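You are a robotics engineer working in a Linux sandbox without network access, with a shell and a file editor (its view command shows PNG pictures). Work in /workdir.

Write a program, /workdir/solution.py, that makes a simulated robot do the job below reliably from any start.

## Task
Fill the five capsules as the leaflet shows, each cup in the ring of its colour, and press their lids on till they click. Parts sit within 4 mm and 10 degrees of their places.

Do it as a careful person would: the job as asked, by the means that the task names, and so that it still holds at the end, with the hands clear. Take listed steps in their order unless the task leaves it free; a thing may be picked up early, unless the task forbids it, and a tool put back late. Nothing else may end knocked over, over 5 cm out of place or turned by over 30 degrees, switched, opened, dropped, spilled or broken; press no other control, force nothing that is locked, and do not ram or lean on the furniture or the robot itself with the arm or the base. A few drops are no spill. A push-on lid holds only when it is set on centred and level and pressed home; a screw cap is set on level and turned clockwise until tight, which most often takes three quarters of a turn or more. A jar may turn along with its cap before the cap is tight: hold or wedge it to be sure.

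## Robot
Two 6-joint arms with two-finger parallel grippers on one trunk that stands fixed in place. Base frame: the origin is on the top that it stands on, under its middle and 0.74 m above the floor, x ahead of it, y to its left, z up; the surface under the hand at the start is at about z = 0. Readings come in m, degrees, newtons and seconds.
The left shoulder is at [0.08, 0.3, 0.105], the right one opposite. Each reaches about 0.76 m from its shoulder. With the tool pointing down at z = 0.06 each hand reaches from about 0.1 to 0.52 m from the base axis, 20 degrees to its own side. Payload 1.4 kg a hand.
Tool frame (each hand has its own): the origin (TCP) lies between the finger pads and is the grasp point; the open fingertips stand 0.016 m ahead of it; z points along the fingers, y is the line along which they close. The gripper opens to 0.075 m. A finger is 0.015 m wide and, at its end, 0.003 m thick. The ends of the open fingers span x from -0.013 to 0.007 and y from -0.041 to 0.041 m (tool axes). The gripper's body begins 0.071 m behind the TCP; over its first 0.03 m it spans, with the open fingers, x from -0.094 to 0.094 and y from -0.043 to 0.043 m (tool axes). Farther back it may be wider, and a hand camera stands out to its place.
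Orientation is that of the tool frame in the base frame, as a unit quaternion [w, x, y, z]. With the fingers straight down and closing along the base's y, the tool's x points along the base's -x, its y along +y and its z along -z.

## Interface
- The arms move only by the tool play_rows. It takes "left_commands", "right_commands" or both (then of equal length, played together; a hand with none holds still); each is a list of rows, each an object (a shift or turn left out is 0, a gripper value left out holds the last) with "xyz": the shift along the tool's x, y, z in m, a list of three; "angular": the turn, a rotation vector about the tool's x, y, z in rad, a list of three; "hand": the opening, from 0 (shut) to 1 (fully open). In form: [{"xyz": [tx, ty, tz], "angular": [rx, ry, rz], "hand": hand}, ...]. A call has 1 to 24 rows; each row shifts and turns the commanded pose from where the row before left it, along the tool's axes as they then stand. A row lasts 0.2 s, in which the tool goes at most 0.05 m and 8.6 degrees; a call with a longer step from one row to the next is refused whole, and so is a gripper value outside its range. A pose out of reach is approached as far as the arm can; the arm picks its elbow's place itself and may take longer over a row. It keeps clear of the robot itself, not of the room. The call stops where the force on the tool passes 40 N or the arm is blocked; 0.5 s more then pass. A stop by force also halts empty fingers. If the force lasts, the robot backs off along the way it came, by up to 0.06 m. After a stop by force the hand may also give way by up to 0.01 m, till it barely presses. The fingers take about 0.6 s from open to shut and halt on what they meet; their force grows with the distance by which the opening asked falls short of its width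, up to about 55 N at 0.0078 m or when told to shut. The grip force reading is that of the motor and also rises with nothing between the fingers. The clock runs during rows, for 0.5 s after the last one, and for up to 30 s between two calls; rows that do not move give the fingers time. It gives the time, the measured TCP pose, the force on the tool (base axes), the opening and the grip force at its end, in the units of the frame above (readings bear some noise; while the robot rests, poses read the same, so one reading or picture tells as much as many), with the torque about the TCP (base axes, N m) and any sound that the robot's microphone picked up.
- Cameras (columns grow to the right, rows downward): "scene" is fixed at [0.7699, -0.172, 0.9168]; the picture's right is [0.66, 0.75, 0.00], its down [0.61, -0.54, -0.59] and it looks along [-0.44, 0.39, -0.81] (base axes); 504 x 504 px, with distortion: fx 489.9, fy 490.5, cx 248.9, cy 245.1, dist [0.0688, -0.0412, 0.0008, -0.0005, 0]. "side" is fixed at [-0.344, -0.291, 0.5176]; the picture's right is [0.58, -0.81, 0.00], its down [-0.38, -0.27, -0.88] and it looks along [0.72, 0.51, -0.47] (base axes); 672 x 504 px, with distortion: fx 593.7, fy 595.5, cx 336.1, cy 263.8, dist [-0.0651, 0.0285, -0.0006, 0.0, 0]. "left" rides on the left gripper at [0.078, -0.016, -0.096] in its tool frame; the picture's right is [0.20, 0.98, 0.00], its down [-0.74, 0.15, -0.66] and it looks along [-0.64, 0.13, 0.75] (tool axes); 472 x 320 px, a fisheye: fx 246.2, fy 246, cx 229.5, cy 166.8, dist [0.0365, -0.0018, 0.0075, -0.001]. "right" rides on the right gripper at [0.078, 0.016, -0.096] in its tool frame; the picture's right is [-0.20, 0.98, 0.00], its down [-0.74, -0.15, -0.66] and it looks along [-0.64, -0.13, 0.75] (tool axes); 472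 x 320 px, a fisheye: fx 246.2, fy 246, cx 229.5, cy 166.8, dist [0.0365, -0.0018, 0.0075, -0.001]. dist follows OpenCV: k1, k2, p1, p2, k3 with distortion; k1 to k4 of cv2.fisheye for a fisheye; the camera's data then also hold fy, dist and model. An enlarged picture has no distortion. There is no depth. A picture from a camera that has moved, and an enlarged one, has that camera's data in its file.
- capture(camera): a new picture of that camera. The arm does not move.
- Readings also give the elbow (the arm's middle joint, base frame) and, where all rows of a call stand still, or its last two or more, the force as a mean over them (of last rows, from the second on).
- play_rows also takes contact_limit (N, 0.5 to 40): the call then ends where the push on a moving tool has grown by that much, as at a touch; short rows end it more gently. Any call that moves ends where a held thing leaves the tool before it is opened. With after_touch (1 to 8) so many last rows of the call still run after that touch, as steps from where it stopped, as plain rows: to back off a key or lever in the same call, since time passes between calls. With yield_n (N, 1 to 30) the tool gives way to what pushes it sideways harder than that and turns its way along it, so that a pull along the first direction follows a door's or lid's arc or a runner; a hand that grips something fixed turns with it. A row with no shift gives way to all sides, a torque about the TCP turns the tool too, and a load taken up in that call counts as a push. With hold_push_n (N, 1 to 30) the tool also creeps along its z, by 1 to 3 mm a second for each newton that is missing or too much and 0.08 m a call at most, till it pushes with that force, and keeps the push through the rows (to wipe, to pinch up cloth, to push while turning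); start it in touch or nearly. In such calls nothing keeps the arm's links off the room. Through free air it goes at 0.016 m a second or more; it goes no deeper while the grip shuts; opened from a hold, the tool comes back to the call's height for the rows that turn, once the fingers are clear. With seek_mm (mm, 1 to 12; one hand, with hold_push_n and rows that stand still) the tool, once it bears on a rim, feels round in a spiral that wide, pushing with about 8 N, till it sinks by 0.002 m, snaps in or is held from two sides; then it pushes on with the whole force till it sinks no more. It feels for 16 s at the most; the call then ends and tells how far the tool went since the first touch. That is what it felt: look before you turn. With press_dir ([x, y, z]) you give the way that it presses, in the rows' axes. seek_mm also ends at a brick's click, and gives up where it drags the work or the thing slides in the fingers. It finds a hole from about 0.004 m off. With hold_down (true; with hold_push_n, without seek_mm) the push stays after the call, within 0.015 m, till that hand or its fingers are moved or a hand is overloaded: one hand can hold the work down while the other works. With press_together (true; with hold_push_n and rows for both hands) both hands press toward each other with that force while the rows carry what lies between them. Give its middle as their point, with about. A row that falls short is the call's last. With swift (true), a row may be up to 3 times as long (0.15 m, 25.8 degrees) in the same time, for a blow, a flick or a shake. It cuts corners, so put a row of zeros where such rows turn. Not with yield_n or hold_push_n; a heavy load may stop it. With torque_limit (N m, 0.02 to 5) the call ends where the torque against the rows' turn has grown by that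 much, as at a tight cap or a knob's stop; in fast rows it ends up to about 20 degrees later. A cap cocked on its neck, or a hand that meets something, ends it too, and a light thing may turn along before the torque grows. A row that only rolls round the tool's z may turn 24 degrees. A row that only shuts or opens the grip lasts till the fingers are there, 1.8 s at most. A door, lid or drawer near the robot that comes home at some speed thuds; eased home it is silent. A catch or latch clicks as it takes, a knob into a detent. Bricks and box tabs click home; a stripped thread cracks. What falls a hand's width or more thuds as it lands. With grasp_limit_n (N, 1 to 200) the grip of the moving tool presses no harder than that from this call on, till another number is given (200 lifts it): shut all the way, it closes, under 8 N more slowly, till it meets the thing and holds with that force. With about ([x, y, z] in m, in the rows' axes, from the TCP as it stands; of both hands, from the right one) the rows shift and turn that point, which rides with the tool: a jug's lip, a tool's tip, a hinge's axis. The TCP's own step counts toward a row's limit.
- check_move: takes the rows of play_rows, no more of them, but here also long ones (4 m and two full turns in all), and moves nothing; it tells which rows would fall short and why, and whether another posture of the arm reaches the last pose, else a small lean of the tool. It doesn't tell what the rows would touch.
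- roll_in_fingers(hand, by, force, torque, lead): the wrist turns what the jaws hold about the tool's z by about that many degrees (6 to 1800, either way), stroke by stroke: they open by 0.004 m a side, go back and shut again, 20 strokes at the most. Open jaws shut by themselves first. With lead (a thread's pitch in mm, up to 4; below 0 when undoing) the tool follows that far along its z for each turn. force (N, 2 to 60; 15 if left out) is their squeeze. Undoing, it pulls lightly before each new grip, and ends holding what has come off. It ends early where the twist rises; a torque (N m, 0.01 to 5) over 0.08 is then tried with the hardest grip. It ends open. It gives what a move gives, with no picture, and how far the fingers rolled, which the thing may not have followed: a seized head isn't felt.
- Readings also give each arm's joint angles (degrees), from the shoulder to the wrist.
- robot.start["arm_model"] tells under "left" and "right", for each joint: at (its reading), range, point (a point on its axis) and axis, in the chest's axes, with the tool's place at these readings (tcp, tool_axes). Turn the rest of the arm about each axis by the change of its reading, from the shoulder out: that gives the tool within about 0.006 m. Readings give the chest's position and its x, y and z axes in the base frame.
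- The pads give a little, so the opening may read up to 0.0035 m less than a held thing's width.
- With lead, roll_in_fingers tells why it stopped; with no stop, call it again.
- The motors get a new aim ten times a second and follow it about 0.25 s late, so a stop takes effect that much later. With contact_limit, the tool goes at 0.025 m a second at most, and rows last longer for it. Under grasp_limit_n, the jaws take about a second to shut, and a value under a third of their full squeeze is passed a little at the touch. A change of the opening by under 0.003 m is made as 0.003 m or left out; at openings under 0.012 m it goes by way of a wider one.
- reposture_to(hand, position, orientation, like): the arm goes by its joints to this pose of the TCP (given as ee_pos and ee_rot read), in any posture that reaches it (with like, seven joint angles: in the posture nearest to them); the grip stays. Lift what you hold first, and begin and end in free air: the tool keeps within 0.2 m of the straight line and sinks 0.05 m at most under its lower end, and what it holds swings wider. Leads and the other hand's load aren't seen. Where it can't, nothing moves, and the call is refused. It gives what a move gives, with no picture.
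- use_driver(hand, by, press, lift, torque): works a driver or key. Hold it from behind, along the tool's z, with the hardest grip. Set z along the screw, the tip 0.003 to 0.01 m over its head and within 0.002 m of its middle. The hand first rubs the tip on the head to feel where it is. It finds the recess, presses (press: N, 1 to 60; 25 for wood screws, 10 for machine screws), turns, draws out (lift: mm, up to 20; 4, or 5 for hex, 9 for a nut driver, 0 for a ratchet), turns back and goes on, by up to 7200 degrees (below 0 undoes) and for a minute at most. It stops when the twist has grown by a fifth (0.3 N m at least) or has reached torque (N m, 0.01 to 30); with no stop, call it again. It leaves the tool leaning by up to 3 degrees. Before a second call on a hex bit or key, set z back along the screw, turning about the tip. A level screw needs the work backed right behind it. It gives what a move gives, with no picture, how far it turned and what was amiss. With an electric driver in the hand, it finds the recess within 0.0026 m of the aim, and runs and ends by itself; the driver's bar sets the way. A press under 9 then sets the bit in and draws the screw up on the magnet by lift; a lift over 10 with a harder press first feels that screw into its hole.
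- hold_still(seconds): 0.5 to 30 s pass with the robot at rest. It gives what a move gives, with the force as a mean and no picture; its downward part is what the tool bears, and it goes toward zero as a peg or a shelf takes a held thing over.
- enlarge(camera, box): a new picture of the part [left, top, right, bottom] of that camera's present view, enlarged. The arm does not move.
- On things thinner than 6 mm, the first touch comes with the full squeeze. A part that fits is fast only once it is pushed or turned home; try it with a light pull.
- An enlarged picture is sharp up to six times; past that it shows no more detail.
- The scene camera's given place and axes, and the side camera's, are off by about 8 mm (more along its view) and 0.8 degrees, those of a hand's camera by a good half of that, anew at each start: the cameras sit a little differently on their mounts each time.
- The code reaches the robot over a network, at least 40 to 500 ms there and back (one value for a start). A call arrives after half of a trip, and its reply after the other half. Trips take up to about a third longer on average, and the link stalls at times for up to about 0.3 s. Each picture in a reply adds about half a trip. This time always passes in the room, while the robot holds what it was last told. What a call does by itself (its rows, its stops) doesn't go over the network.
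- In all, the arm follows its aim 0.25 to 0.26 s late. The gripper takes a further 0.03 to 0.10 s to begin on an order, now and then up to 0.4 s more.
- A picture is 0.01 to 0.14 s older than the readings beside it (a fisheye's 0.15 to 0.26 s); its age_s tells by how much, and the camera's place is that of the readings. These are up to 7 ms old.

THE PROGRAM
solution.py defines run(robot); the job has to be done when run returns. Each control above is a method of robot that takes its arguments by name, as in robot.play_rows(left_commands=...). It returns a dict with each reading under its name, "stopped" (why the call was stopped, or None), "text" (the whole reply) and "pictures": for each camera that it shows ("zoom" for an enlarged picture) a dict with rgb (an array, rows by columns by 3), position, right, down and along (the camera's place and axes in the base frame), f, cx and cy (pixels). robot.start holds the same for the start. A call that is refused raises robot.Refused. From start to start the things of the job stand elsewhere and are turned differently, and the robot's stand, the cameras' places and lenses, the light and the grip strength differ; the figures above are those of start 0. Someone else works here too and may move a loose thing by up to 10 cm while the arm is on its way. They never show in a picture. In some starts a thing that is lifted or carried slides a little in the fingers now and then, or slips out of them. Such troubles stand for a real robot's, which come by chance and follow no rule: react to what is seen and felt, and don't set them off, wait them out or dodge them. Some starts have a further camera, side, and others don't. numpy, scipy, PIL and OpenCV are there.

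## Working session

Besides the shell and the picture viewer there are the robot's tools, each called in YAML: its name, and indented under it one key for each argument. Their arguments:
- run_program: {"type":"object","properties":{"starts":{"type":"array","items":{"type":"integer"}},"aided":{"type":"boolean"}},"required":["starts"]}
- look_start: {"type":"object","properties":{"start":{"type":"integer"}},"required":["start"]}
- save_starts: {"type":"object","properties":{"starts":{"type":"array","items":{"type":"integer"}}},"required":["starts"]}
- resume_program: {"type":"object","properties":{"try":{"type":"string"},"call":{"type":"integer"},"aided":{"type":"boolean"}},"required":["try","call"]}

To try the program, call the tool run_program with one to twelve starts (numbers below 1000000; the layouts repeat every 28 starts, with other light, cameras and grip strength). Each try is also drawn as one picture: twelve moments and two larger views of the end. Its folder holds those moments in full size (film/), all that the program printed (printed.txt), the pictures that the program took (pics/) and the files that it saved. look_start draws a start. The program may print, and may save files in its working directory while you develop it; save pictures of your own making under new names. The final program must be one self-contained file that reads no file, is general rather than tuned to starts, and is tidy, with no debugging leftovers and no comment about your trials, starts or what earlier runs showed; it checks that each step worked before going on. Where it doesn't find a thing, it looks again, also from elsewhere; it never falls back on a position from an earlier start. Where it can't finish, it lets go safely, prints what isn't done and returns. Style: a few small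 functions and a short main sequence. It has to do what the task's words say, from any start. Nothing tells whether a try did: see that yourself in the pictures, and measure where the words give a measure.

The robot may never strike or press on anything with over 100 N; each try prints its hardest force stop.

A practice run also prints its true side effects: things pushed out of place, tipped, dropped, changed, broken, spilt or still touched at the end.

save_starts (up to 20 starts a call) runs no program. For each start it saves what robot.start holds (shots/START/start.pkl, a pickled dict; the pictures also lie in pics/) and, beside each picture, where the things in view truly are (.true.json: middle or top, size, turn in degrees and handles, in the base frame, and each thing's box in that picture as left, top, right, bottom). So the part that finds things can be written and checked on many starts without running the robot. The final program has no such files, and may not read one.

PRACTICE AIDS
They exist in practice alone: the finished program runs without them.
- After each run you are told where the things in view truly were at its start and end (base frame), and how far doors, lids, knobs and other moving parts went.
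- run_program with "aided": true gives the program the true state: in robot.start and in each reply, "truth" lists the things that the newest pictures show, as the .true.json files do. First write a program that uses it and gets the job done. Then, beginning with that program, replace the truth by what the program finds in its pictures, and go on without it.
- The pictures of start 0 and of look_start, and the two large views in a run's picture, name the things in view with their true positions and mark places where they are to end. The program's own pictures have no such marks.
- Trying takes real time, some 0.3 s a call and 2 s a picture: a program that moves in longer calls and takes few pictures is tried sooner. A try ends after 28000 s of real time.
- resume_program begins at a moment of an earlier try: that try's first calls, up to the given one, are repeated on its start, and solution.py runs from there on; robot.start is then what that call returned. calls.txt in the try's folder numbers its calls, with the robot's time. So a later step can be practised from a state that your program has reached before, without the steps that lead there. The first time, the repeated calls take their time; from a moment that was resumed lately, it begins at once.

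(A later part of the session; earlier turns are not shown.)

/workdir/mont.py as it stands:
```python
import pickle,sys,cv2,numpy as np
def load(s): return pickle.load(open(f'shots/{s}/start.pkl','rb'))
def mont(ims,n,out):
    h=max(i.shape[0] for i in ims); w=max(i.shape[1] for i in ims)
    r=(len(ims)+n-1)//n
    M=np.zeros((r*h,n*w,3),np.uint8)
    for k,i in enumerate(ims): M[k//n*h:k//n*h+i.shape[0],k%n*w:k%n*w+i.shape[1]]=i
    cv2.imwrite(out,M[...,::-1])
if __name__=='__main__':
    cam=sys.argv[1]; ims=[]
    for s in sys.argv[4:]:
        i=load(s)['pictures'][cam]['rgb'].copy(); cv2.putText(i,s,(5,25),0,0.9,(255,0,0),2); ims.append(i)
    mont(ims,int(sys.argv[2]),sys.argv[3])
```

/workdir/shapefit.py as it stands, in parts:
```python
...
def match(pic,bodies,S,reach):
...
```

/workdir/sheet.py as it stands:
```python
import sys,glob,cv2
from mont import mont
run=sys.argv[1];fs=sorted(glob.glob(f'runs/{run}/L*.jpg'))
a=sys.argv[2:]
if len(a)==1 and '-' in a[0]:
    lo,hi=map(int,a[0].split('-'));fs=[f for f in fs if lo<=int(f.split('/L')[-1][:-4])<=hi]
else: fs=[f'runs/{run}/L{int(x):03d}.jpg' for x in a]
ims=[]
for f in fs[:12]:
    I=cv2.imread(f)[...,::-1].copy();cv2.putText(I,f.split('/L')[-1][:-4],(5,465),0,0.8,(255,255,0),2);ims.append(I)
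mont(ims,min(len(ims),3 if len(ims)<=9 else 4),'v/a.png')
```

run_program:
  starts: [3,5,6,8,10,11,12,16]
  aided: true

```text
start 3: the program ran to its end; ended at 1691 s after 987 calls; force stops 0; side effects: none; picture: runs/025_start3/film.png
truly, at the start (base frame, m): capsule holder middle [0.368, 0.141, 0.024], turned -135.0 degrees; green capsule cup middle [0.54, 0.367, 0.021], turned -135.0 degrees; toy duck middle [0.549, 0.269, 0.017], turned -135.0 degrees; pink capsule cup middle [0.637, 0.357, 0.021], turned -135.0 degrees; toy die middle [0.284, 0.004, 0.015], turned -135.0 degrees; blue capsule cup middle [0.583, 0.411, 0.021], turned -135.0 degrees; toy car middle [0.506, 0.226, 0.014], turned -135.0 degrees; red capsule cup middle [0.452, 0.279, 0.021], turned -135.0 degrees; star eraser middle [0.241, -0.041, 0.014], turned -135.0 degrees; yellow capsule cup middle [0.496, 0.323, 0.021], turned -135.0 degrees; bouncy ball middle [0.593, 0.313, 0.017], turned -135.0 degrees; clear capsule lid middle [0.152, -0.128, 0.019], turned -135.0 degrees; clear capsule lid middle [0.23, 0.057, 0.019], turned -135.0 degrees; clear capsule lid middle [0.186, 0.013, 0.019], turned -135.0 degrees; clear capsule lid middle [0.142, -0.03, 0.019], turned -135.0 degrees; clear capsule lid middle [0.098, -0.074, 0.019], turned -135.0 degrees
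truly, at the end (base frame, m): capsule holder middle [0.373, 0.155, 0.024], turned -136.0 degrees; green capsule cup middle [0.443, 0.178, 0.043], turned -159.0 degrees; toy duck middle [0.611, 0.248, 0.007], turned -98.0 degrees; pink capsule cup middle [0.394, 0.132, 0.043], turned -166.0 degrees; toy die middle [0.394, 0.133, 0.04], turned -132.0 degrees; blue capsule cup middle [0.346, 0.085, 0.043], turned -137.0 degrees; toy car middle [0.474, 0.241, 0.014], turned -90.0 degrees; red capsule cup middle [0.376, 0.2, 0.043], turned -152.0 degrees; star eraser middle [0.374, 0.201, 0.039], turned -137.0 degrees; yellow capsule cup middle [0.504, 0.237, 0.021], turned 12.0 degrees; bouncy ball middle [0.503, 0.244, 0.02], turned 39.0 degrees; clear capsule lid middle [0.403, 0.033, 0.016], turned -75.0 degrees; clear capsule lid middle [0.231, 0.057, 0.019], turned -135.0 degrees; clear capsule lid middle [0.345, 0.085, 0.066], turned -82.0 degrees; clear capsule lid middle [0.058, -0.05, 0.018], turned -152.0 degrees; clear capsule lid middle [0.394, 0.132, 0.065], turned -79.0 degrees
 look 0.1s miss [ 0.1 -0.5 -0.3  0.   0.   0. ] jump [0. 0. 0. 0. 0. 0.]   
   TRUE after trouble 
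 [966] look 0.1s miss [-0.5  0.2  0.2  0.   0.  -0. ] jump [0. 0. 0. 0. 0. 0.]   
 [968] look 0.1s miss [-2.4 -0.2 -2.3  0.5  0.1 -0.1] jump [ 2.3  1.7  0.3 -0.4  0.2  0.2]   
 [970] look 0.3s miss [ 0.2 -2.1  0.9  0.  -0.4  0.3] jump [-0.5  0.7  0.2 -0.3  0.1 -0.1]   
 [972] look 0.3s miss [ 2.   4.3  0.7 -0.   0.  -0.5] jump [-2.  -5.2  0.2  0.1  0.   0.7]   duck?0.40
 [974] look 0.3s miss [ 0.5  2.1  1.2 -0.2  0.1 -0.3] jump [-0.9 -3.3 -1.8  0.1  0.1  0.4]   
 [976] look 0.2s miss [ 0.7 -0.2 -2.6 -0.1 -0.  -0.1] jump [0. 0. 0. 0. 0. 0.]  -car duck?0.22
 [978] look 0.1s miss [ 1.8 -0.7  3.4  0.2 -0.6 -0. ] jump [0. 0. 0. 0. 0. 0.]   
close_capsule yellow: the yellow cup can't be found
TROUBLE call 978 held None tool [589.8 362.7 126.6] opening 0.0742
== trouble: call 978, t=1682
 [979] grip 75.0 -> 74.2 mm, 0.1 N
 [982] look 0.1s miss [ 0.2  0.1 -0.7  0.  -0.   0. ] jump [0. 0. 0. 0. 0. 0.]   
   TRUE after trouble 
   TRUE  
== close_capsule yellow False: call 984, t=1686
   TRUE

start 5: the program ran to its end; ended at 1619 s after 962 calls; force stops 0; side effects: none; picture: runs/025_start5/film.png
truly, at the start (base frame, m): capsule holder middle [0.368, 0.141, 0.024], turned -135.0 degrees; green capsule cup middle [0.54, 0.367, 0.021], turned -135.0 degrees; toy duck middle [0.549, 0.269, 0.017], turned -135.0 degrees; pink capsule cup middle [0.637, 0.357, 0.021], turned -135.0 degrees; toy die middle [0.284, 0.004, 0.015], turned -135.0 degrees; blue capsule cup middle [0.583, 0.411, 0.021], turned -135.0 degrees; toy car middle [0.506, 0.226, 0.014], turned -135.0 degrees; red capsule cup middle [0.452, 0.279, 0.021], turned -135.0 degrees; star eraser middle [0.241, -0.041, 0.014], turned -135.0 degrees; yellow capsule cup middle [0.496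, 0.323, 0.021], turned -135.0 degrees; bouncy ball middle [0.593, 0.313, 0.017], turned -135.0 degrees; clear capsule lid middle [0.152, -0.128, 0.019], turned -135.0 degrees; clear capsule lid middle [0.23, 0.057, 0.019], turned -135.0 degrees; clear capsule lid middle [0.186, 0.013, 0.019], turned -135.0 degrees; clear capsule lid middle [0.142, -0.03, 0.019], turned -135.0 degrees; clear capsule lid middle [0.098, -0.074, 0.019], turned -135.0 degrees
truly, at the end (base frame, m): capsule holder middle [0.368, 0.142, 0.024], turned -135.0 degrees; green capsule cup middle [0.438, 0.168, 0.043], turned -169.0 degrees; toy duck middle [0.441, 0.169, 0.042], turned -56.0 degrees; pink capsule cup middle [0.39, 0.12, 0.043], turned -165.0 degrees; toy die middle [0.387, 0.124, 0.04], turned -134.0 degrees; blue capsule cup middle [0.342, 0.072, 0.043], turned 166.0 degrees; toy car middle [0.509, 0.227, 0.014], turned -136.0 degrees; red capsule cup middle [0.056, 0.05, 0.015], turned 179.0 degrees; star eraser middle [0.055, -0.025, 0.01], turned -66.0 degrees; yellow capsule cup middle [0.478, 0.222, 0.025], turned -137.0 degrees; bouncy ball middle [0.472, 0.221, 0.023], turned -96.0 degrees; clear capsule lid middle [0.31, -0.013, 0.019], turned -97.0 degrees; clear capsule lid middle [0.22, 0.048, 0.019], turned -137.0 degrees; clear capsule lid middle [0.182, 0.008, 0.019], turned -136.0 degrees; clear capsule lid middle [0.142, -0.03, 0.019], turned -135.0 degrees; clear capsule lid middle [0.39, 0.12, 0.065], turned -71.0 degrees
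0.   0. ] jump [0. 0. 0. 0. 0. 0.]   
   TRUE after trouble 
 [941] look 0.1s miss [-0.6  0.1  2.6  0.  -0.1 -0. ] jump [0. 0. 0. 0. 0. 0.]   
 [943] look 0.3s miss [-0.   0.5 -1.3  0.  -1.6  0.5] jump [-0.1 -0.2  3.  -0.1  1.4 -0.5]   
 [945] look 0.6s miss [-7.1  4.3  3.2 -0.7  0.6  0.8] jump [ 5.1 -2.6 -4.2  1.   0.  -0.8]   duck?0.15
 [947] look 0.7s miss [ 1.4 -1.1 -4.5  0.7  0.5 -0.5] jump [-1.3  0.8  0.4 -0.4 -0.1  0.3]   
 [949] look 0.8s miss [-0.9 -1.1 -1.8  0.4 -0.4  0.6] jump [ 1.   1.1 -0.  -0.3  0.4 -0.5]   green ring?0.34
 [951] look 0.2s miss [ 2.  -2.   1.1 -0.   0.2  0.1] jump [-1.2  0.7  0.3 -0.1 -0.5  0. ]   
 [953] look 0.1s miss [-0.2 -1.7  0.2 -0.  -0.3 -0. ] jump [ 0.8  0.6 -0.1  0.2  0.3 -0.1]   
close_capsule yellow: the yellow cup can't be found
TROUBLE call 953 held None tool [168.4 -57.1 129.8] opening 0.0746
== trouble: call 953, t=1607
 [954] grip 75.0 -> 74.6 mm, 0.0 N
 [957] look 0.1s miss [ 0.6  0.6  0.  -0.1 -0.2 -0.1] jump [-0.2 -0.2  0.1  0.1  0.1  0.1]   
   TRUE after trouble 
   TRUE  
== close_capsule yellow False: call 959, t=1612
   TRUE

start 6: the program ran to its end; ended at 1274 s after 888 calls; force stops 0; side effects: none; picture: runs/025_start6/film.png
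truly, at the start (base frame, m): capsule holder middle [0.368, 0.141, 0.024], turned -135.0 degrees; green capsule cup middle [0.54, 0.367, 0.021], turned -135.0 degrees; toy duck middle [0.549, 0.269, 0.017], turned -135.0 degrees; pink capsule cup middle [0.637, 0.357, 0.021], turned -135.0 degrees; toy die middle [0.284, 0.004, 0.015], turned -135.0 degrees; blue capsule cup middle [0.583, 0.411, 0.021], turned -135.0 degrees; toy car middle [0.506, 0.226, 0.014], turned -135.0 degrees; red capsule cup middle [0.452, 0.279, 0.021], turned -135.0 degrees; star eraser middle [0.241, -0.041, 0.014], turned -135.0 degrees; yellow capsule cup middle [0.496, 0.323, 0.021], turned -135.0 degrees; bouncy ball middle [0.593, 0.313, 0.017], turned -135.0 degrees; clear capsule lid middle [0.152, -0.128, 0.019], turned -135.0 degrees; clear capsule lid middle [0.23, 0.057, 0.019], turned -135.0 degrees; clear capsule lid middle [0.186, 0.013, 0.019], turned -135.0 degrees; clear capsule lid middle [0.142, -0.03, 0.019], turned -135.0 degrees; clear capsule lid middle [0.098, -0.074, 0.019], turned -135.0 degrees
truly, at the end (base frame, m): capsule holder middle [0.368, 0.141, 0.024], turned -135.0 degrees; green capsule cup middle [0.54, 0.367, 0.021], turned -135.0 degrees; toy duck middle [0.549, 0.269, 0.017], turned -135.0 degrees; pink capsule cup middle [0.39, 0.118, 0.043], turned -165.0 degrees; toy die middle [0.386, 0.116, 0.04], turned -48.0 degrees; blue capsule cup middle [0.583, 0.411, 0.021], turned -135.0 degrees; toy car middle [0.506, 0.226, 0.014], turned -135.0 degrees; red capsule cup middle [0.452, 0.279, 0.021], turned -135.0 degrees; star eraser middle [0.241, -0.041, 0.014], turned -135.0 degrees; yellow capsule cup middle [0.496, 0.323, 0.021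], turned -135.0 degrees; bouncy ball middle [0.593, 0.313, 0.017], turned -135.0 degrees; clear capsule lid middle [0.152, -0.128, 0.019], turned -135.0 degrees; clear capsule lid middle [0.23, 0.057, 0.019], turned -135.0 degrees; clear capsule lid middle [0.186, 0.013, 0.019], turned -135.0 degrees; clear capsule lid middle [0.142, -0.03, 0.019], turned -135.0 degrees; clear capsule lid middle [0.389, 0.118, 0.066], turned -76.0 degrees
s [-0.6 -0.4  1.2 -0.  -0.1 -0.1] jump [0. 0. 0. 0. 0. 0.]   
   TRUE after trouble 
 [867] look 0.1s miss [ 0.6 -0.2  3.  -0.1 -0.2 -0. ] jump [0. 0. 0. 0. 0. 0.]   
 [869] look 0.2s miss [-1.9  5.9 -0.2 -0.1  1.6  0.4] jump [-0.1 -4.3 -2.3  0.3 -1.  -0.2]   
 [871] look 0.3s miss [ 0.1  1.2  2.9  0.1 -0.5  0.5] jump [-0.2 -0.9  0.1 -0.2  0.3 -0.5]   
 [873] look 0.4s miss [-1.2  2.3  0.5 -0.1  0.4 -0. ] jump [-0.4 -1.  -0.4  0.2 -0.2 -0. ]   
 [875] look 0.4s miss [-0.8 -0.2 -1.2  0.6  0.4  0.1] jump [ 0.3  0.7  0.  -0.3  0.1 -0.1]   
 [877] look 0.3s miss [ 2.9 -2.4  2.1 -0.7 -0.9 -0.5] jump [-0.8 -0.2  0.3  0.1  0.3  0. ]   
 [879] look 0.2s miss [ 0.5 -1.9  2.  -0.4 -0.3  0.1] jump [-0.3  0.5 -0.1 -0.1  0.1 -0.1]   
close_capsule yellow: the yellow cup can't be found
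TROUBLE call 879 held None tool [157.9 -72.8 128. ] opening 0.0725
== trouble: call 879, t=1262
 [880] grip 75.0 -> 72.5 mm, 0.1 N
 [883] look 0.2s miss [ 0.6 -1.5  0.8 -0.4 -0.2  0. ] jump [-0.  -0.1  0.1 -0.   0.   0.1]   
   TRUE after trouble 
   TRUE  
== close_capsule yellow False: call 885, t=1266
   TRUE

start 8: the program ran to its end; ended at 1511 s after 904 calls; force stops 0; side effects: none; picture: runs/025_start8/film.png
truly, at the start (base frame, m): capsule holder middle [0.368, 0.141, 0.024], turned -135.0 degrees; green capsule cup middle [0.54, 0.367, 0.021], turned -135.0 degrees; toy duck middle [0.549, 0.269, 0.017], turned -135.0 degrees; pink capsule cup middle [0.637, 0.357, 0.021], turned -135.0 degrees; toy die middle [0.284, 0.004, 0.015], turned -135.0 degrees; blue capsule cup middle [0.583, 0.411, 0.021], turned -135.0 degrees; toy car middle [0.506, 0.226, 0.014], turned -135.0 degrees; red capsule cup middle [0.452, 0.279, 0.021], turned -135.0 degrees; star eraser middle [0.241, -0.041, 0.014], turned -135.0 degrees; yellow capsule cup middle [0.496, 0.323, 0.021], turned -135.0 degrees; bouncy ball middle [0.593, 0.313, 0.017], turned -135.0 degrees; clear capsule lid middle [0.152, -0.128, 0.019], turned -135.0 degrees; clear capsule lid middle [0.23, 0.057, 0.019], turned -135.0 degrees; clear capsule lid middle [0.186, 0.013, 0.019], turned -135.0 degrees; clear capsule lid middle [0.142, -0.03, 0.019], turned -135.0 degrees; clear capsule lid middle [0.098, -0.074, 0.019], turned -135.0 degrees
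truly, at the end (base frame, m): capsule holder middle [0.367, 0.141, 0.024], turned -135.0 degrees; green capsule cup middle [0.437, 0.167, 0.043], turned -162.0 degrees; toy duck middle [0.44, 0.164, 0.042], turned 19.0 degrees; pink capsule cup middle [0.39, 0.119, 0.043], turned 171.0 degrees; toy die middle [0.395, 0.124, 0.04], turned -127.0 degrees; blue capsule cup middle [0.342, 0.07, 0.043], turned 163.0 degrees; toy car middle [0.338, 0.071, 0.039], turned -136.0 degrees; red capsule cup middle [0.37, 0.187, 0.043], turned -152.0 degrees; star eraser middle [0.372, 0.186, 0.039], turned -133.0 degrees; yellow capsule cup middle [0.321, 0.139, 0.043], turned -169.0 degrees; bouncy ball middle [0.324, 0.141, 0.042], turned -159.0 degrees; clear capsule lid middle [0.428, 0.307, 0.019], turned -147.0 degrees; clear capsule lid middle [0.321, 0.139, 0.065], turned -110.0 degrees; clear capsule lid middle [0.344, 0.268, 0.013], turned 23.0 degrees; clear capsule lid middle [0.342, 0.07, 0.066], turned -89.0 degrees; clear capsule lid middle [0.388, 0.143, 0.054], turned -61.0 degrees
0.3  0.2  0.3] hold [ 0.4  0.5 24.9 -2.  -0.3] m0.68  car?0.34 duck?0.26
 [884] grip 56.0 -> 56.8 mm, 0.0 N
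 [886] look 0.3s miss [ 0.4 -0.6  3.1  0.3  0.6 -0.3] jump [ 0.8  0.5 -2.2 -0.4 -0.8  0.1]   car?0.37 duck?0.33
   inspect lid [ 0.1 -1.1  0.4 -0.  -1.4  0. ] m0.94 s1.00
 [887] grip 0.0 -> 0.0 mm, 0.0 N
 [889] look 0.3s miss [ 1.6  1.4 -0.5 -0.  -0.1 -0.1] jump [-1.  -1.7  0.9  0.1 -0.1 -0. ]   car?0.29 duck?0.39
 [891] look 0.3s miss [ 0.8  0.3 -0.6 -0.5  0.4 -0.2] jump [ 0.2  0.1  0.   0.1 -0.2  0.2]   car?0.13 duck?0.36
  [895] TEXT ['heard: snap']
 [899] grip 56.0 -> 56.3 mm, 0.1 N
 [900] look 0.3s miss [-1.4  0.8 -0.9 -0.3 -0.5 -0.1] jump [ 1.1 -0.3  1.   0.3  0.6  0.4]   car?0.32 duck?0.26
   inspect lid [ 0.2 -4.   0.6  1.1 -1.1  0.1] m0.92 s1.00
   TRUE  capsule holder [367. 141.  24.] y-135 t0; blue cup [342.  70.  43.] y163 t0; toy car [338.  71.  39.] y-136 t0; yellow cup [321. 139.  43.] y-169 t0; bouncy ball [324. 141.  42.] y-159 t0; clear lid [321. 139.  65.] y-110 t0; clear lid [388. 143.  54.] y-61 t52
== close_capsule yellow True: call 901, t=1504
   TRUE

start 10: the program crashed; ended at 46 s after 25 calls; force stops 0; side effects: none; picture: runs/025_start10/film.png
truly, at the start (base frame, m): capsule holder middle [0.368, 0.141, 0.024], turned -135.0 degrees; green capsule cup middle [0.54, 0.367, 0.021], turned -135.0 degrees; toy duck middle [0.549, 0.269, 0.017], turned -135.0 degrees; pink capsule cup middle [0.637, 0.357, 0.021], turned -135.0 degrees; toy die middle [0.284, 0.004, 0.015], turned -135.0 degrees; blue capsule cup middle [0.583, 0.411, 0.021], turned -135.0 degrees; toy car middle [0.506, 0.226, 0.014], turned -135.0 degrees; red capsule cup middle [0.452, 0.279, 0.021], turned -135.0 degrees; star eraser middle [0.241, -0.041, 0.014], turned -135.0 degrees; yellow capsule cup middle [0.496, 0.323, 0.021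], turned -135.0 degrees; bouncy ball middle [0.593, 0.313, 0.017], turned -135.0 degrees; clear capsule lid middle [0.152, -0.128, 0.019], turned -135.0 degrees; clear capsule lid middle [0.23, 0.057, 0.019], turned -135.0 degrees; clear capsule lid middle [0.186, 0.013, 0.019], turned -135.0 degrees; clear capsule lid middle [0.142, -0.03, 0.019], turned -135.0 degrees; clear capsule lid middle [0.098, -0.074, 0.019], turned -135.0 degrees
truly, at the end (base frame, m): capsule holder middle [0.368, 0.141, 0.024], turned -135.0 degrees; green capsule cup middle [0.54, 0.367, 0.021], turned -135.0 degrees; toy duck middle [0.549, 0.269, 0.017], turned -135.0 degrees; pink capsule cup middle [0.637, 0.357, 0.021], turned -135.0 degrees; toy die middle [0.284, 0.004, 0.015], turned -135.0 degrees; blue capsule cup middle [0.583, 0.411, 0.021], turned -135.0 degrees; toy car middle [0.506, 0.226, 0.014], turned -135.0 degrees; red capsule cup middle [0.452, 0.279, 0.021], turned -135.0 degrees; star eraser middle [0.241, -0.041, 0.014], turned -135.0 degrees; yellow capsule cup middle [0.496, 0.323, 0.021], turned -135.0 degrees; bouncy ball middle [0.593, 0.313, 0.017], turned -135.0 degrees; clear capsule lid middle [0.152, -0.128, 0.019], turned -135.0 degrees; clear capsule lid middle [0.23, 0.057, 0.019], turned -135.0 degrees; clear capsule lid middle [0.186, 0.013, 0.019], turned -135.0 degrees; clear capsule lid middle [0.142, -0.03, 0.019], turned -135.0 degrees; clear capsule lid middle [0.098, -0.074, 0.019], turned -135.0 degrees
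 [11] look 0.7s miss [ 1.   0.6  3.2 -2.8  1.5  0.1] jump [-1.2 -3.8 -5.2  2.6 -1.5  0. ]  +lid +lid +lid +lid +die +star 
 [13] look 0.4s miss [17.5 -0.3  5.2 -3.2 -0.6 -0.8] jump [-14.9   0.7  -0.4   2.3   0.5   0.8]  +blue ring +lid 
 [15] look 1.4s miss [ 5.2 -3.3  0.   0.4 -0.8 -0. ] jump [-5.4  3.2  0.5 -0.4  0.9  0.3]  +pink ring +yellow ring 
 [17] look 1.3s miss [ 6.5 -1.8 -1.8  0.3 -0.6  0.2] jump [-8.5  2.   0.1 -0.1  0.8 -0.2]  +green ring +car 
 [19] look 0.5s miss [-1.1  0.9  2.  -0.2  0.2  0.3] jump [-0.4 -0.9 -0.6  0.1 -0.2 -0. ]   
 [21] look 0.7s miss [ 0.6 -2.7 -0.7  0.2  0.2 -0.7] jump [1.  1.2 0.5 0.  0.1 0.2]  +duck 
 [23] look 0.3s miss [12.2 -5.7 -1.3  0.7  0.8 -1.1] jump [-11.9   6.7  -2.8  -0.5  -0.7   1.1]  +ball 
 [25] look 0.2s miss [11.5 -2.7 -2.5 -0.2  0.   0. ] jump [-10.3   2.6   0.1   0.1   0.    0.1]   
Traceback (most recent call last):
  File "solution.py", line 1124, in run
    cell.calibrate();cell.survey();dump(cell);save(cell,'survey');print(np.degrees(cell.arm.backlash).round(2).tolist())
                     ~~~~~~~~~~~^^
  File "solution.py", line 798, in survey
    self.look_at(spot)
    ~~~~~~~~~~~~^^^^^^
  File "solution.py", line 781, in look_at
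    self.arm.go(self.arm.within_reach(pose_of([*spot[:2], TRAVEL_HEIGHT], hand_axes(heading, 8))))
                ~~~~~~~~~~~~~~~~~~~~~^^^^^^^^^^^^^^^^^^^^^^^^^^^^^^^^^^^^^^^^^^^^^^^^^^^^^^^^^^^^
  File "solution.py", line 540, in within_reach
    raise Trouble('that is out of reach')
<run_path>.Trouble: that is out of reach

start 11: the program ran to its end; ended at 1465 s after 910 calls; force stops 0; side effects: none; picture: runs/025_start11/film.png
truly, at the start (base frame, m): capsule holder middle [0.368, 0.141, 0.024], turned -135.0 degrees; green capsule cup middle [0.54, 0.367, 0.021], turned -135.0 degrees; toy duck middle [0.549, 0.269, 0.017], turned -135.0 degrees; pink capsule cup middle [0.637, 0.357, 0.021], turned -135.0 degrees; toy die middle [0.284, 0.004, 0.015], turned -135.0 degrees; blue capsule cup middle [0.583, 0.411, 0.021], turned -135.0 degrees; toy car middle [0.506, 0.226, 0.014], turned -135.0 degrees; red capsule cup middle [0.452, 0.279, 0.021], turned -135.0 degrees; star eraser middle [0.241, -0.041, 0.014], turned -135.0 degrees; yellow capsule cup middle [0.496, 0.323, 0.021], turned -135.0 degrees; bouncy ball middle [0.593, 0.313, 0.017], turned -135.0 degrees; clear capsule lid middle [0.152, -0.128, 0.019], turned -135.0 degrees; clear capsule lid middle [0.23, 0.057, 0.019], turned -135.0 degrees; clear capsule lid middle [0.186, 0.013, 0.019], turned -135.0 degrees; clear capsule lid middle [0.142, -0.03, 0.019], turned -135.0 degrees; clear capsule lid middle [0.098, -0.074, 0.019], turned -135.0 degrees
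truly, at the end (base frame, m): capsule holder middle [0.372, 0.147, 0.024], turned -133.0 degrees; green capsule cup middle [0.441, 0.175, 0.043], turned -173.0 degrees; toy duck middle [0.441, 0.175, 0.042], turned -137.0 degrees; pink capsule cup middle [0.396, 0.126, 0.043], turned -171.0 degrees; toy die middle [0.4, 0.127, 0.04], turned -137.0 degrees; blue capsule cup middle [0.355, 0.078, 0.05], turned 142.0 degrees; toy car middle [0.356, 0.084, 0.045], turned -131.0 degrees; red capsule cup middle [0.135, -0.079, 0.021], turned 93.0 degrees; star eraser middle [0.372, 0.201, 0.036], turned -133.0 degrees; yellow capsule cup middle [0.125, -0.124, 0.021], turned -177.0 degrees; bouncy ball middle [0.126, -0.131, 0.021], turned -161.0 degrees; clear capsule lid middle [0.285, -0.014, 0.019], turned -19.0 degrees; clear capsule lid middle [0.154, 0.06, 0.017], turned -138.0 degrees; clear capsule lid middle [0.105, 0.06, 0.013], turned -140.0 degrees; clear capsule lid middle [0.094, -0.032, 0.019], turned -158.0 degrees; clear capsule lid middle [0.396, 0.126, 0.065], turned -70.0 degrees
1.  -3.3  0.9] jump [ 2.2  1.   0.7 -1.2  3.2 -1. ]   duck?0.36
   TRUE after trouble 
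 [889] look 0.2s miss [-4.9 -2.1 -3.   1.3 -2.7  1.5] jump [ 4.2  3.1  3.3 -1.1  2.6 -1.3]   duck?0.43
 [891] look 0.2s miss [-3.4  4.1  1.8 -1.3 -0.1  0. ] jump [ 2.  -4.1 -3.   1.4  0.2 -0.1]   
 [893] look 0.3s miss [ 1.6  1.4 -1.5 -0.4  1.4 -0.9] jump [-2.6 -1.3  1.   0.4 -1.1  0.7]   
 [895] look 0.3s miss [ 2.7  2.3  2.2 -0.4  0.   0.3] jump [-2.5 -2.4 -0.6  0.2 -0.1 -0.3]   blue ring?0.45
 [897] look 0.2s miss [ 0.9  1.5 -0.9 -0.3 -0.1  0.2] jump [-1.4 -2.1  0.3  0.   0.2 -0.3]   
 [899] look 0.1s miss [ 0.7  0.2 -1.4 -0.2 -0.  -0.1] jump [0. 0. 0. 0. 0. 0.]   
 [901] look 0.1s miss [ 1.  -0.1 -2.6 -0.   0.1 -0.2] jump [0. 0. 0. 0. 0. 0.]   
close_capsule yellow: the yellow cup can't be found
TROUBLE call 901 held None tool [572.2 347.4 132.6] opening 0.075
== trouble: call 901, t=1457
 [902] grip 75.0 -> 75.0 mm, 0.0 N
 [905] look 0.1s miss [-0.2  0.   1.3  0.  -0.1 -0. ] jump [0. 0. 0. 0. 0. 0.]   
   TRUE after trouble 
   TRUE  
== close_capsule yellow False: call 907, t=1460
   TRUE

start 12: the program ran to its end; ended at 1052 s after 723 calls; force stops 0; side effects: none; picture: runs/025_start12/film.png
truly, at the start (base frame, m): capsule holder middle [0.368, 0.141, 0.024], turned -135.0 degrees; green capsule cup middle [0.54, 0.367, 0.021], turned -135.0 degrees; toy duck middle [0.549, 0.269, 0.017], turned -135.0 degrees; pink capsule cup middle [0.637, 0.357, 0.021], turned -135.0 degrees; toy die middle [0.284, 0.004, 0.015], turned -135.0 degrees; blue capsule cup middle [0.583, 0.411, 0.021], turned -135.0 degrees; toy car middle [0.506, 0.226, 0.014], turned -135.0 degrees; red capsule cup middle [0.452, 0.279, 0.021], turned -135.0 degrees; star eraser middle [0.241, -0.041, 0.014], turned -135.0 degrees; yellow capsule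 cup middle [0.496, 0.323, 0.021], turned -135.0 degrees; bouncy ball middle [0.593, 0.313, 0.017], turned -135.0 degrees; clear capsule lid middle [0.152, -0.128, 0.019], turned -135.0 degrees; clear capsule lid middle [0.23, 0.057, 0.019], turned -135.0 degrees; clear capsule lid middle [0.186, 0.013, 0.019], turned -135.0 degrees; clear capsule lid middle [0.142, -0.03, 0.019], turned -135.0 degrees; clear capsule lid middle [0.098, -0.074, 0.019], turned -135.0 degrees
truly, at the end (base frame, m): capsule holder middle [0.367, 0.141, 0.024], turned -135.0 degrees; green capsule cup middle [0.437, 0.167, 0.043], turned -176.0 degrees; toy duck middle [0.44, 0.17, 0.042], turned -120.0 degrees; pink capsule cup middle [0.389, 0.119, 0.043], turned -165.0 degrees; toy die middle [0.391, 0.121, 0.04], turned -138.0 degrees; blue capsule cup middle [0.341, 0.071, 0.043], turned -177.0 degrees; toy car middle [0.343, 0.073, 0.039], turned -131.0 degrees; red capsule cup middle [0.37, 0.186, 0.043], turned -158.0 degrees; star eraser middle [0.371, 0.186, 0.039], turned -138.0 degrees; yellow capsule cup middle [0.321, 0.139, 0.043], turned -169.0 degrees; bouncy ball middle [0.321, 0.139, 0.042], turned -176.0 degrees; clear capsule lid middle [0.437, 0.167, 0.065], turned -83.0 degrees; clear capsule lid middle [0.321, 0.139, 0.065], turned -112.0 degrees; clear capsule lid middle [0.358, 0.167, 0.056], turned -60.0 degrees; clear capsule lid middle [0.341, 0.071, 0.065], turned -88.0 degrees; clear capsule lid middle [0.389, 0.119, 0.065], turned -80.0 degrees
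0.9  0.4 23.3 -0.2  0.3] m0.84  red ring?0.37 duck?0.38
 [703] look 0.3s miss [ 0.1 -1.   0.8  1.1  0.  -0.2] jump [ 0.2  0.1 -0.2 -0.2 -0.2  0. ] hold [-0.8  0.4 23.2 -0.1  1.2] m0.85  red ring?0.34 duck?0.34
 [705] grip 56.0 -> 56.6 mm, 0.0 N
 [707] look 0.4s miss [-0.7  2.6 -2.   0.5  0.5  0.2] jump [-0.1 -2.  -2.  -0.2  0.  -0.2]  -red ring +lid duck?0.43
   inspect lid [ 0.3 -0.4  0.3 -0.3 -0.8  0. ] m0.95 s1.00
 [708] grip 0.0 -> 0.4 mm, 0.0 N
 [710] look 0.4s miss [-0.9  0.6  0.3  0.1 -0.6  0. ] jump [ 0.7 -0.4  0.4  0.1  0.6  0. ]   duck?0.38
  [714] TEXT ['heard: snap']
 [718] grip 56.0 -> 56.2 mm, 0.1 N
 [719] look 0.4s miss [ 0.4 -1.1 -1.4  0.  -0.1 -0.5] jump [-0.4  0.5  0.8 -0.1  0.   0.4]   
   inspect lid [-0.5 -2.7  0.4  0.  -1.3  0. ] m0.95 s1.00
   TRUE  green cup [437. 167.  43.] y-176 t0; red cup [370. 186.  43.] y-158 t0; star eraser [371. 186.  39.] y-138 t0; bouncy ball [321. 139.  42.] y-176 t0; clear lid [437. 167.  65.] y-83 t0; clear lid [321. 139.  65.] y-112 t0; clear lid [358. 167.  56.] y-60 t50
== close_capsule yellow True: call 720, t=1046
   TRUE

start 16: the program ran to its end; ended at 1169 s after 859 calls; force stops 0; side effects: none; picture: runs/025_start16/film.png
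truly, at the start (base frame, m): capsule holder middle [0.368, 0.141, 0.024], turned -135.0 degrees; green capsule cup middle [0.54, 0.367, 0.021], turned -135.0 degrees; toy duck middle [0.549, 0.269, 0.017], turned -135.0 degrees; pink capsule cup middle [0.637, 0.357, 0.021], turned -135.0 degrees; toy die middle [0.284, 0.004, 0.015], turned -135.0 degrees; blue capsule cup middle [0.583, 0.411, 0.021], turned -135.0 degrees; toy car middle [0.506, 0.226, 0.014], turned -135.0 degrees; red capsule cup middle [0.452, 0.279, 0.021], turned -135.0 degrees; star eraser middle [0.241, -0.041, 0.014], turned -135.0 degrees; yellow capsule cup middle [0.496, 0.323, 0.021], turned -135.0 degrees; bouncy ball middle [0.593, 0.313, 0.017], turned -135.0 degrees; clear capsule lid middle [0.152, -0.128, 0.019], turned -135.0 degrees; clear capsule lid middle [0.23, 0.057, 0.019], turned -135.0 degrees; clear capsule lid middle [0.186, 0.013, 0.019], turned -135.0 degrees; clear capsule lid middle [0.142, -0.03, 0.019], turned -135.0 degrees; clear capsule lid middle [0.098, -0.074, 0.019], turned -135.0 degrees
truly, at the end (base frame, m): capsule holder middle [0.368, 0.141, 0.024], turned -135.0 degrees; green capsule cup middle [0.437, 0.167, 0.043], turned -160.0 degrees; toy duck middle [0.549, 0.269, 0.017], turned -135.0 degrees; pink capsule cup middle [0.389, 0.119, 0.043], turned -170.0 degrees; toy die middle [0.392, 0.119, 0.04], turned -176.0 degrees; blue capsule cup middle [0.342, 0.071, 0.043], turned 175.0 degrees; toy car middle [0.506, 0.226, 0.014], turned -135.0 degrees; red capsule cup middle [0.37, 0.186, 0.043], turned -154.0 degrees; star eraser middle [0.371, 0.186, 0.039], turned -139.0 degrees; yellow capsule cup middle [0.528, 0.383, 0.021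], turned -132.0 degrees; bouncy ball middle [0.523, 0.388, 0.02], turned -123.0 degrees; clear capsule lid middle [0.437, 0.167, 0.065], turned -70.0 degrees; clear capsule lid middle [0.528, 0.383, 0.043], turned -71.0 degrees; clear capsule lid middle [0.37, 0.186, 0.065], turned -50.0 degrees; clear capsule lid middle [0.282, 0.107, 0.041], turned -107.0 degrees; clear capsule lid middle [0.389, 0.119, 0.065], turned -67.0 degrees
1  0.9]   
 [832] look 0.2s miss [-1.8 -1.6 -5.1 -0.  -1.9  1.9] jump [ 1.9  1.5  1.3 -0.3  2.4 -1.8] hold [ 0.5 -0.6 23.2 -3.3  0.2] m0.73  
 [834] look 0.1s miss [ 0.7  0.4  0.8 -0.1 -0.  -0.1] jump [0. 0. 0. 0. 0. 0.] hold [ 0.7 -0.8 23.3 -0.4  0.2] m0.91  
 [836] grip 56.0 -> 55.7 mm, 0.0 N
 [838] look 0.1s miss [-1.  -2.2  3.3  0.3  0.4  0. ] jump [ 0.9  1.7 -6.1 -0.3 -0.2 -0.1]   
   inspect lid [-0.   0.3  0.   0.8  0.2  0. ] m0.99 s1.00
 [839] grip 0.0 -> 0.0 mm, 14.4 N
 [843] look 0.1s miss [ 0.8  2.1 -2.9 -0.5  0.2 -0. ] jump [-0.8 -2.8  1.6  0.3 -0.1 -0.2]   
 [847] look 0.1s miss [ 0.8  0.  -1.8 -1.  -0.   0.1] jump [-0.6  0.5  0.6  0.1 -0.  -0. ]   
  [850] TEXT ['heard: snap']
 [854] grip 56.0 -> 56.0 mm, 0.2 N
 [855] look 0.1s miss [-1.9 -1.2 -1.8 -0.2  0.  -0. ] jump [1.  0.5 0.7 0.1 0.3 0.1]   
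   inspect lid [-0.1  0.2 -0.   0.2  0.  -0. ] m1.00 s1.00
   TRUE  yellow cup [528. 383.  21.] y-132 t0; bouncy ball [523. 388.  20.] y-123 t0; clear lid [528. 383.  43.] y-71 t0; clear lid [282. 107.  41.] y-107 t180
== close_capsule yellow True: call 856, t=1165
   TRUE
```

```bash
cd /workdir && cat > ev.py <<'E'
import sys,re
for run in sys.argv[1].split(','):
    lo,hi=(map(int,sys.argv[2].split('-')) if len(sys.argv)>2 else (0,9999));full=len(sys.argv)>3
    print('#####',run);n=0
    for l in open(f'runs/{run}/printed.txt'):
        l=l.rstrip()
        m=re.match(r'\s*\[(\d+)\]',l)
        if m: n=int(m.group(1))
        if not l.strip() or not lo<=n<=hi: continue
        if ' look ' in l and not full:
            ch=re.findall(r' [+-](?:lid|\w+ ring|\w+ cup|die|car|duck|ball|star)',l)
            if ch: print(' [%d]'%n,''.join(ch))
        elif ' grip ' in l and not full: continue
        elif l.strip() in('TRUE','TRUE after trouble') or l.startswith('== trouble'): continue
        else: print(re.sub(r'\s+',' ',l).replace('. ',' ').replace('.]',']')[:330])
E
python ev.py 025_start12
```

```text
##### 025_start12
 [11]  +lid +lid +lid +star
 [13]  +lid +lid +die
 [15]  +pink ring +blue ring +yellow ring +car
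 [17]  +green ring +red ring
 [23]  +green cup +yellow cup +duck
 [25]  +pink cup +blue cup +ball
MAP yaw -135.6 pink ring [ 0 32]; blue ring [68 32.1]; green ring [-67.8 32.1]; yellow ring [ 34.1 -29.7]; red ring [-33.8 -29.7]; pink cup [-344.3 38.6]; blue cup [-344.2 -37.9]; green cup [-281.4 -38 ]; yellow cup [-218.8 -37.8]; red cup ?; lid [343.5 -34.1]; lid [281.8 -34.7]; lid [344.4 42.9]; lid [158.1 -35.9]; lid [219.9 -
== survey: call 27, t=45
[0.29, 0.0, 0.0, 0.03, 0.09, 0.03]
 inspect pink cup [-1.3 0 -0.5 0 -0 0 ] m0.83 s1.00
 TRUE pink cup [389 119 43] y-165 t0
== set_cup pink True: call 70, t=108
 inspect blue cup [-0.4 0.3 -0.3 -0.1 -0.6 0 ] m0.81 s1.00
 TRUE blue cup [342 71 43] y180 t0
== set_cup blue True: call 100, t=152
set_cup green: the green cup isn't where it was
TROUBLE call 131 held None tool [428.5 146.8 100.7] opening 0.0559
 TRUE after trouble green cup [437 167 43] y-168 t0
 [140]  +green cup
set_cup green: the green cup isn't where it was
TROUBLE call 169 held None tool [424 146.6 95.8] opening 0.0559
 [173]  +red cup
 TRUE after trouble green cup [438 168 43] y-171 t0; blue cup [341 71 43] y180 t0
 [178]  +green cup
set_cup green: the green cup isn't where it was
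TROUBLE call 204 held None tool [425.7 148.9 96.5] opening 0.0555
 TRUE after trouble green cup [438 166 43] y-176 t0
== set_cup green False: call 210, t=294
 [227]  +green cup
 inspect yellow cup [-1.2 -0.5 -0.4 -0.3 -0.3 0 ] m0.98 s1.00
 TRUE yellow cup [321 138 43] y-170 t0
== set_cup yellow True: call 238, t=333
 inspect red cup [-1.1 0.1 -0.6 -0.4 -0.2 0 ] m0.93 s1.00
 TRUE green cup [438 167 43] y-176 t0; red cup [369 187 43] y-159 t0
== set_cup red True: call 261, t=366
 inspect ball [ 0 0.5 0 -0 -0 -1.3] m0.86 s1.00
 TRUE yellow cup [321 139 43] y-169 t0; bouncy ball [321 139 42] y-177 t0
== put_toy yellow True: call 307, t=432
 inspect duck [ 1.9 2 0 0 -0 9.9] m0.84 s1.00
the duck is 2.8 mm and 10 degrees off
 TRUE toy duck [438 169 42] y-121 t0
== put_toy green True: call 347, t=490
 [379]  -car
put_toy blue: the car isn't where it was
TROUBLE call 379 held None tool [354.4 23.4 118.6] opening 0.0181
 TRUE after trouble toy car [342 71 39] y-132 t0
put_toy blue: the car can't be found
TROUBLE call 398 held None tool [599.1 369.1 129.6] opening 0.0263
put_toy blue: the car can't be found
TROUBLE call 417 held None tool [158.5 -89.5 129.3] opening 0.034
== put_toy blue False: call 423, t=600
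 [441]  -duck
 inspect star [ 1 1.7 -0 -0 -0 -2.4] m0.62 s1.00
 TRUE toy duck [438 168 42] y-121 t0; red cup [369 186 43] y-159 t0; star eraser [371 187 39] y-139 t0; yellow cup [321 138 43] y-169 t0
== put_toy red True: call 457, t=654
 [463]  +car
 [469]  +duck
 [474]  -duck
 inspect die [-0.3 -0.5 0 -0 0 -3.4] m0.69 s1.00
 TRUE toy die [388 119 40] y-138 t0; star eraser [370 187 39] y-139 t0
== put_toy pink True: call 487, t=698
 inspect lid [ 0.3 -1 0.8 -1.1 -2 0 ] m0.96 s1.00
 [524] TEXT ['heard: snap']
 inspect lid [-0 -4 0.6 0.3 -1.5 0 ] m0.96 s1.00
 TRUE green cup [437 166 43] y-176 t0; toy die [391 121 40] y-138 t0; toy car [341 71 39] y-132 t0; clear lid [389 119 65] y-80 t0
== close_capsule pink True: call 530, t=764
 inspect lid [ 0.4 -1.2 0.2 -0.8 -0.3 -0 ] m0.96 s1.00
 [564] TEXT ['heard: snap']
 inspect lid [ 0.3 -3.5 0.1 -0 -0.1 -0 ] m0.96 s1.00
 TRUE toy duck [440 170 42] y-120 t0; clear lid [438 167 65] y-83 t0
== close_capsule green True: call 570, t=826
 [593]  +duck
 inspect lid [-0.4 -1.2 0.4 0.2 -1.8 0.1] m0.99 s1.00
 [603] TEXT ['heard: snap']
 inspect lid [-0.6 -0.6 0.2 -0.2 -1.2 -0 ] m0.97 s1.00
 TRUE capsule holder [367 141 24] y-135 t0; blue cup [341 71 43] y-177 t0; toy car [343 73 39] y-131 t0; clear lid [341 71 65] y-88 t0
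== close_capsule blue True: call 609, t=886
 [633]  -lid
close_capsule red: the lid isn't where it was
TROUBLE call 633 held None tool [355.7 160.9 112.9] opening 0.0566
 TRUE after trouble red cup [370 186 43] y-159 t0; clear lid [357 167 56] y-58 t50
 [640]  -star
close_capsule red: the lid can't be found
TROUBLE call 653 held None tool [601.8 369.7 134 ] opening 0.0648
close_capsule red: the lid can't be found
TROUBLE call 672 held None tool [156.7 -89.2 129.2] opening 0.0725
== close_capsule red False: call 678, t=985
 [699]  -red cup
 [707]  -red ring +lid
 inspect lid [ 0.3 -0.4 0.3 -0.3 -0.8 0 ] m0.95 s1.00
 [714] TEXT ['heard: snap']
 inspect lid [-0.5 -2.7 0.4 0 -1.3 0 ] m0.95 s1.00
 TRUE green cup [437 167 43] y-176 t0; red cup [370 186 43] y-158 t0; star eraser [371 186 39] y-138 t0; bouncy ball [321 139 42] y-176 t0; clear lid [437 167 65] y-83 t0; clear lid [321 139 65] y-112 t0; clear lid [358 167 56] y-60 t50
== close_capsule yellow True: call 720, t=1046
```

```bash
cd /workdir && python ev.py 025_start12 618-634 full | cut -c1-260; python sheet.py 025_start12 25 131 169 376 379 $(ls runs/025_start12/L6[23]*.jpg | sed 's/.*L\([0-9]*\).jpg/\1/' | tail -7 | tr '\n' ' ') 2>&1 | tail -1; ls runs/025_start12/L37*
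```

```text
##### 025_start12
 [618] grip 0.0 -> 42.9 mm, 10.2 N
 [619] look 0.1s miss [-0.9 0.9 -0.6 0.2 -0.2 0.6] jump [-0.3 0.6 0.4 -0.2 0.3 -0.6]
 [622] look 0.3s miss [ 0.8 1.8 -0.6 -0.5 -0.3 -0.5] jump [ 0.1 -1.3 0.2 0.2 0.2 0.5] hold [ 0.1 -0.6 20.4 0.6 -0.2] m0.71 duck?0.30
 [625] look 0.3s miss [-0.7 -1.1 0.7 0.1 -0.3 -0.1] jump [ 0.6 0.6 -0.2 -0 0.3 0.1] hold [ 0.1 -0.4 20.2 -0.2 0.4] m1.00 duck?0.23
 [627] look 0.3s miss [-0.7 -0.9 0.7 0.8 0.1 0 ] jump [ 0.2 0.1 -0.2 -0 0 -0.1] hold [ 0.2 -0.4 20.2 -0.2 0.8] m1.00 duck?0.27
 [629] look 0.3s miss [-0.4 -0.3 0.7 1.5 -0.3 -0 ] jump [ 0 0 -0 -0 -0 -0.1] hold [ 0.2 -0.4 20.1 0.1 1.5] m0.98 duck?0.24
 [631] grip 56.0 -> 56.6 mm, 0.6 N
 [633] look 0.3s miss [-0.5 0.1 -0.3 0.2 0.3 0.3] jump [ 0.5 -0 -0.3 -0.1 0.1 -0.2] -lid red cup?0.42 duck?0.33 star?0.32
close_capsule red: the lid isn't where it was
TROUBLE call 633 held None tool [355.7 160.9 112.9] opening 0.0566
 [634] grip 64.6 -> 64.8 mm, 0.0 N
TypeError: 'NoneType' object is not subscriptable
runs/025_start12/L372.jpg
runs/025_start12/L374.jpg
runs/025_start12/L375.jpg
runs/025_start12/L379.jpg
```

```bash
cd /workdir && python sheet.py 025_start12 25 131 169 374 375 379 629 633
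```

```text
(no output)
```

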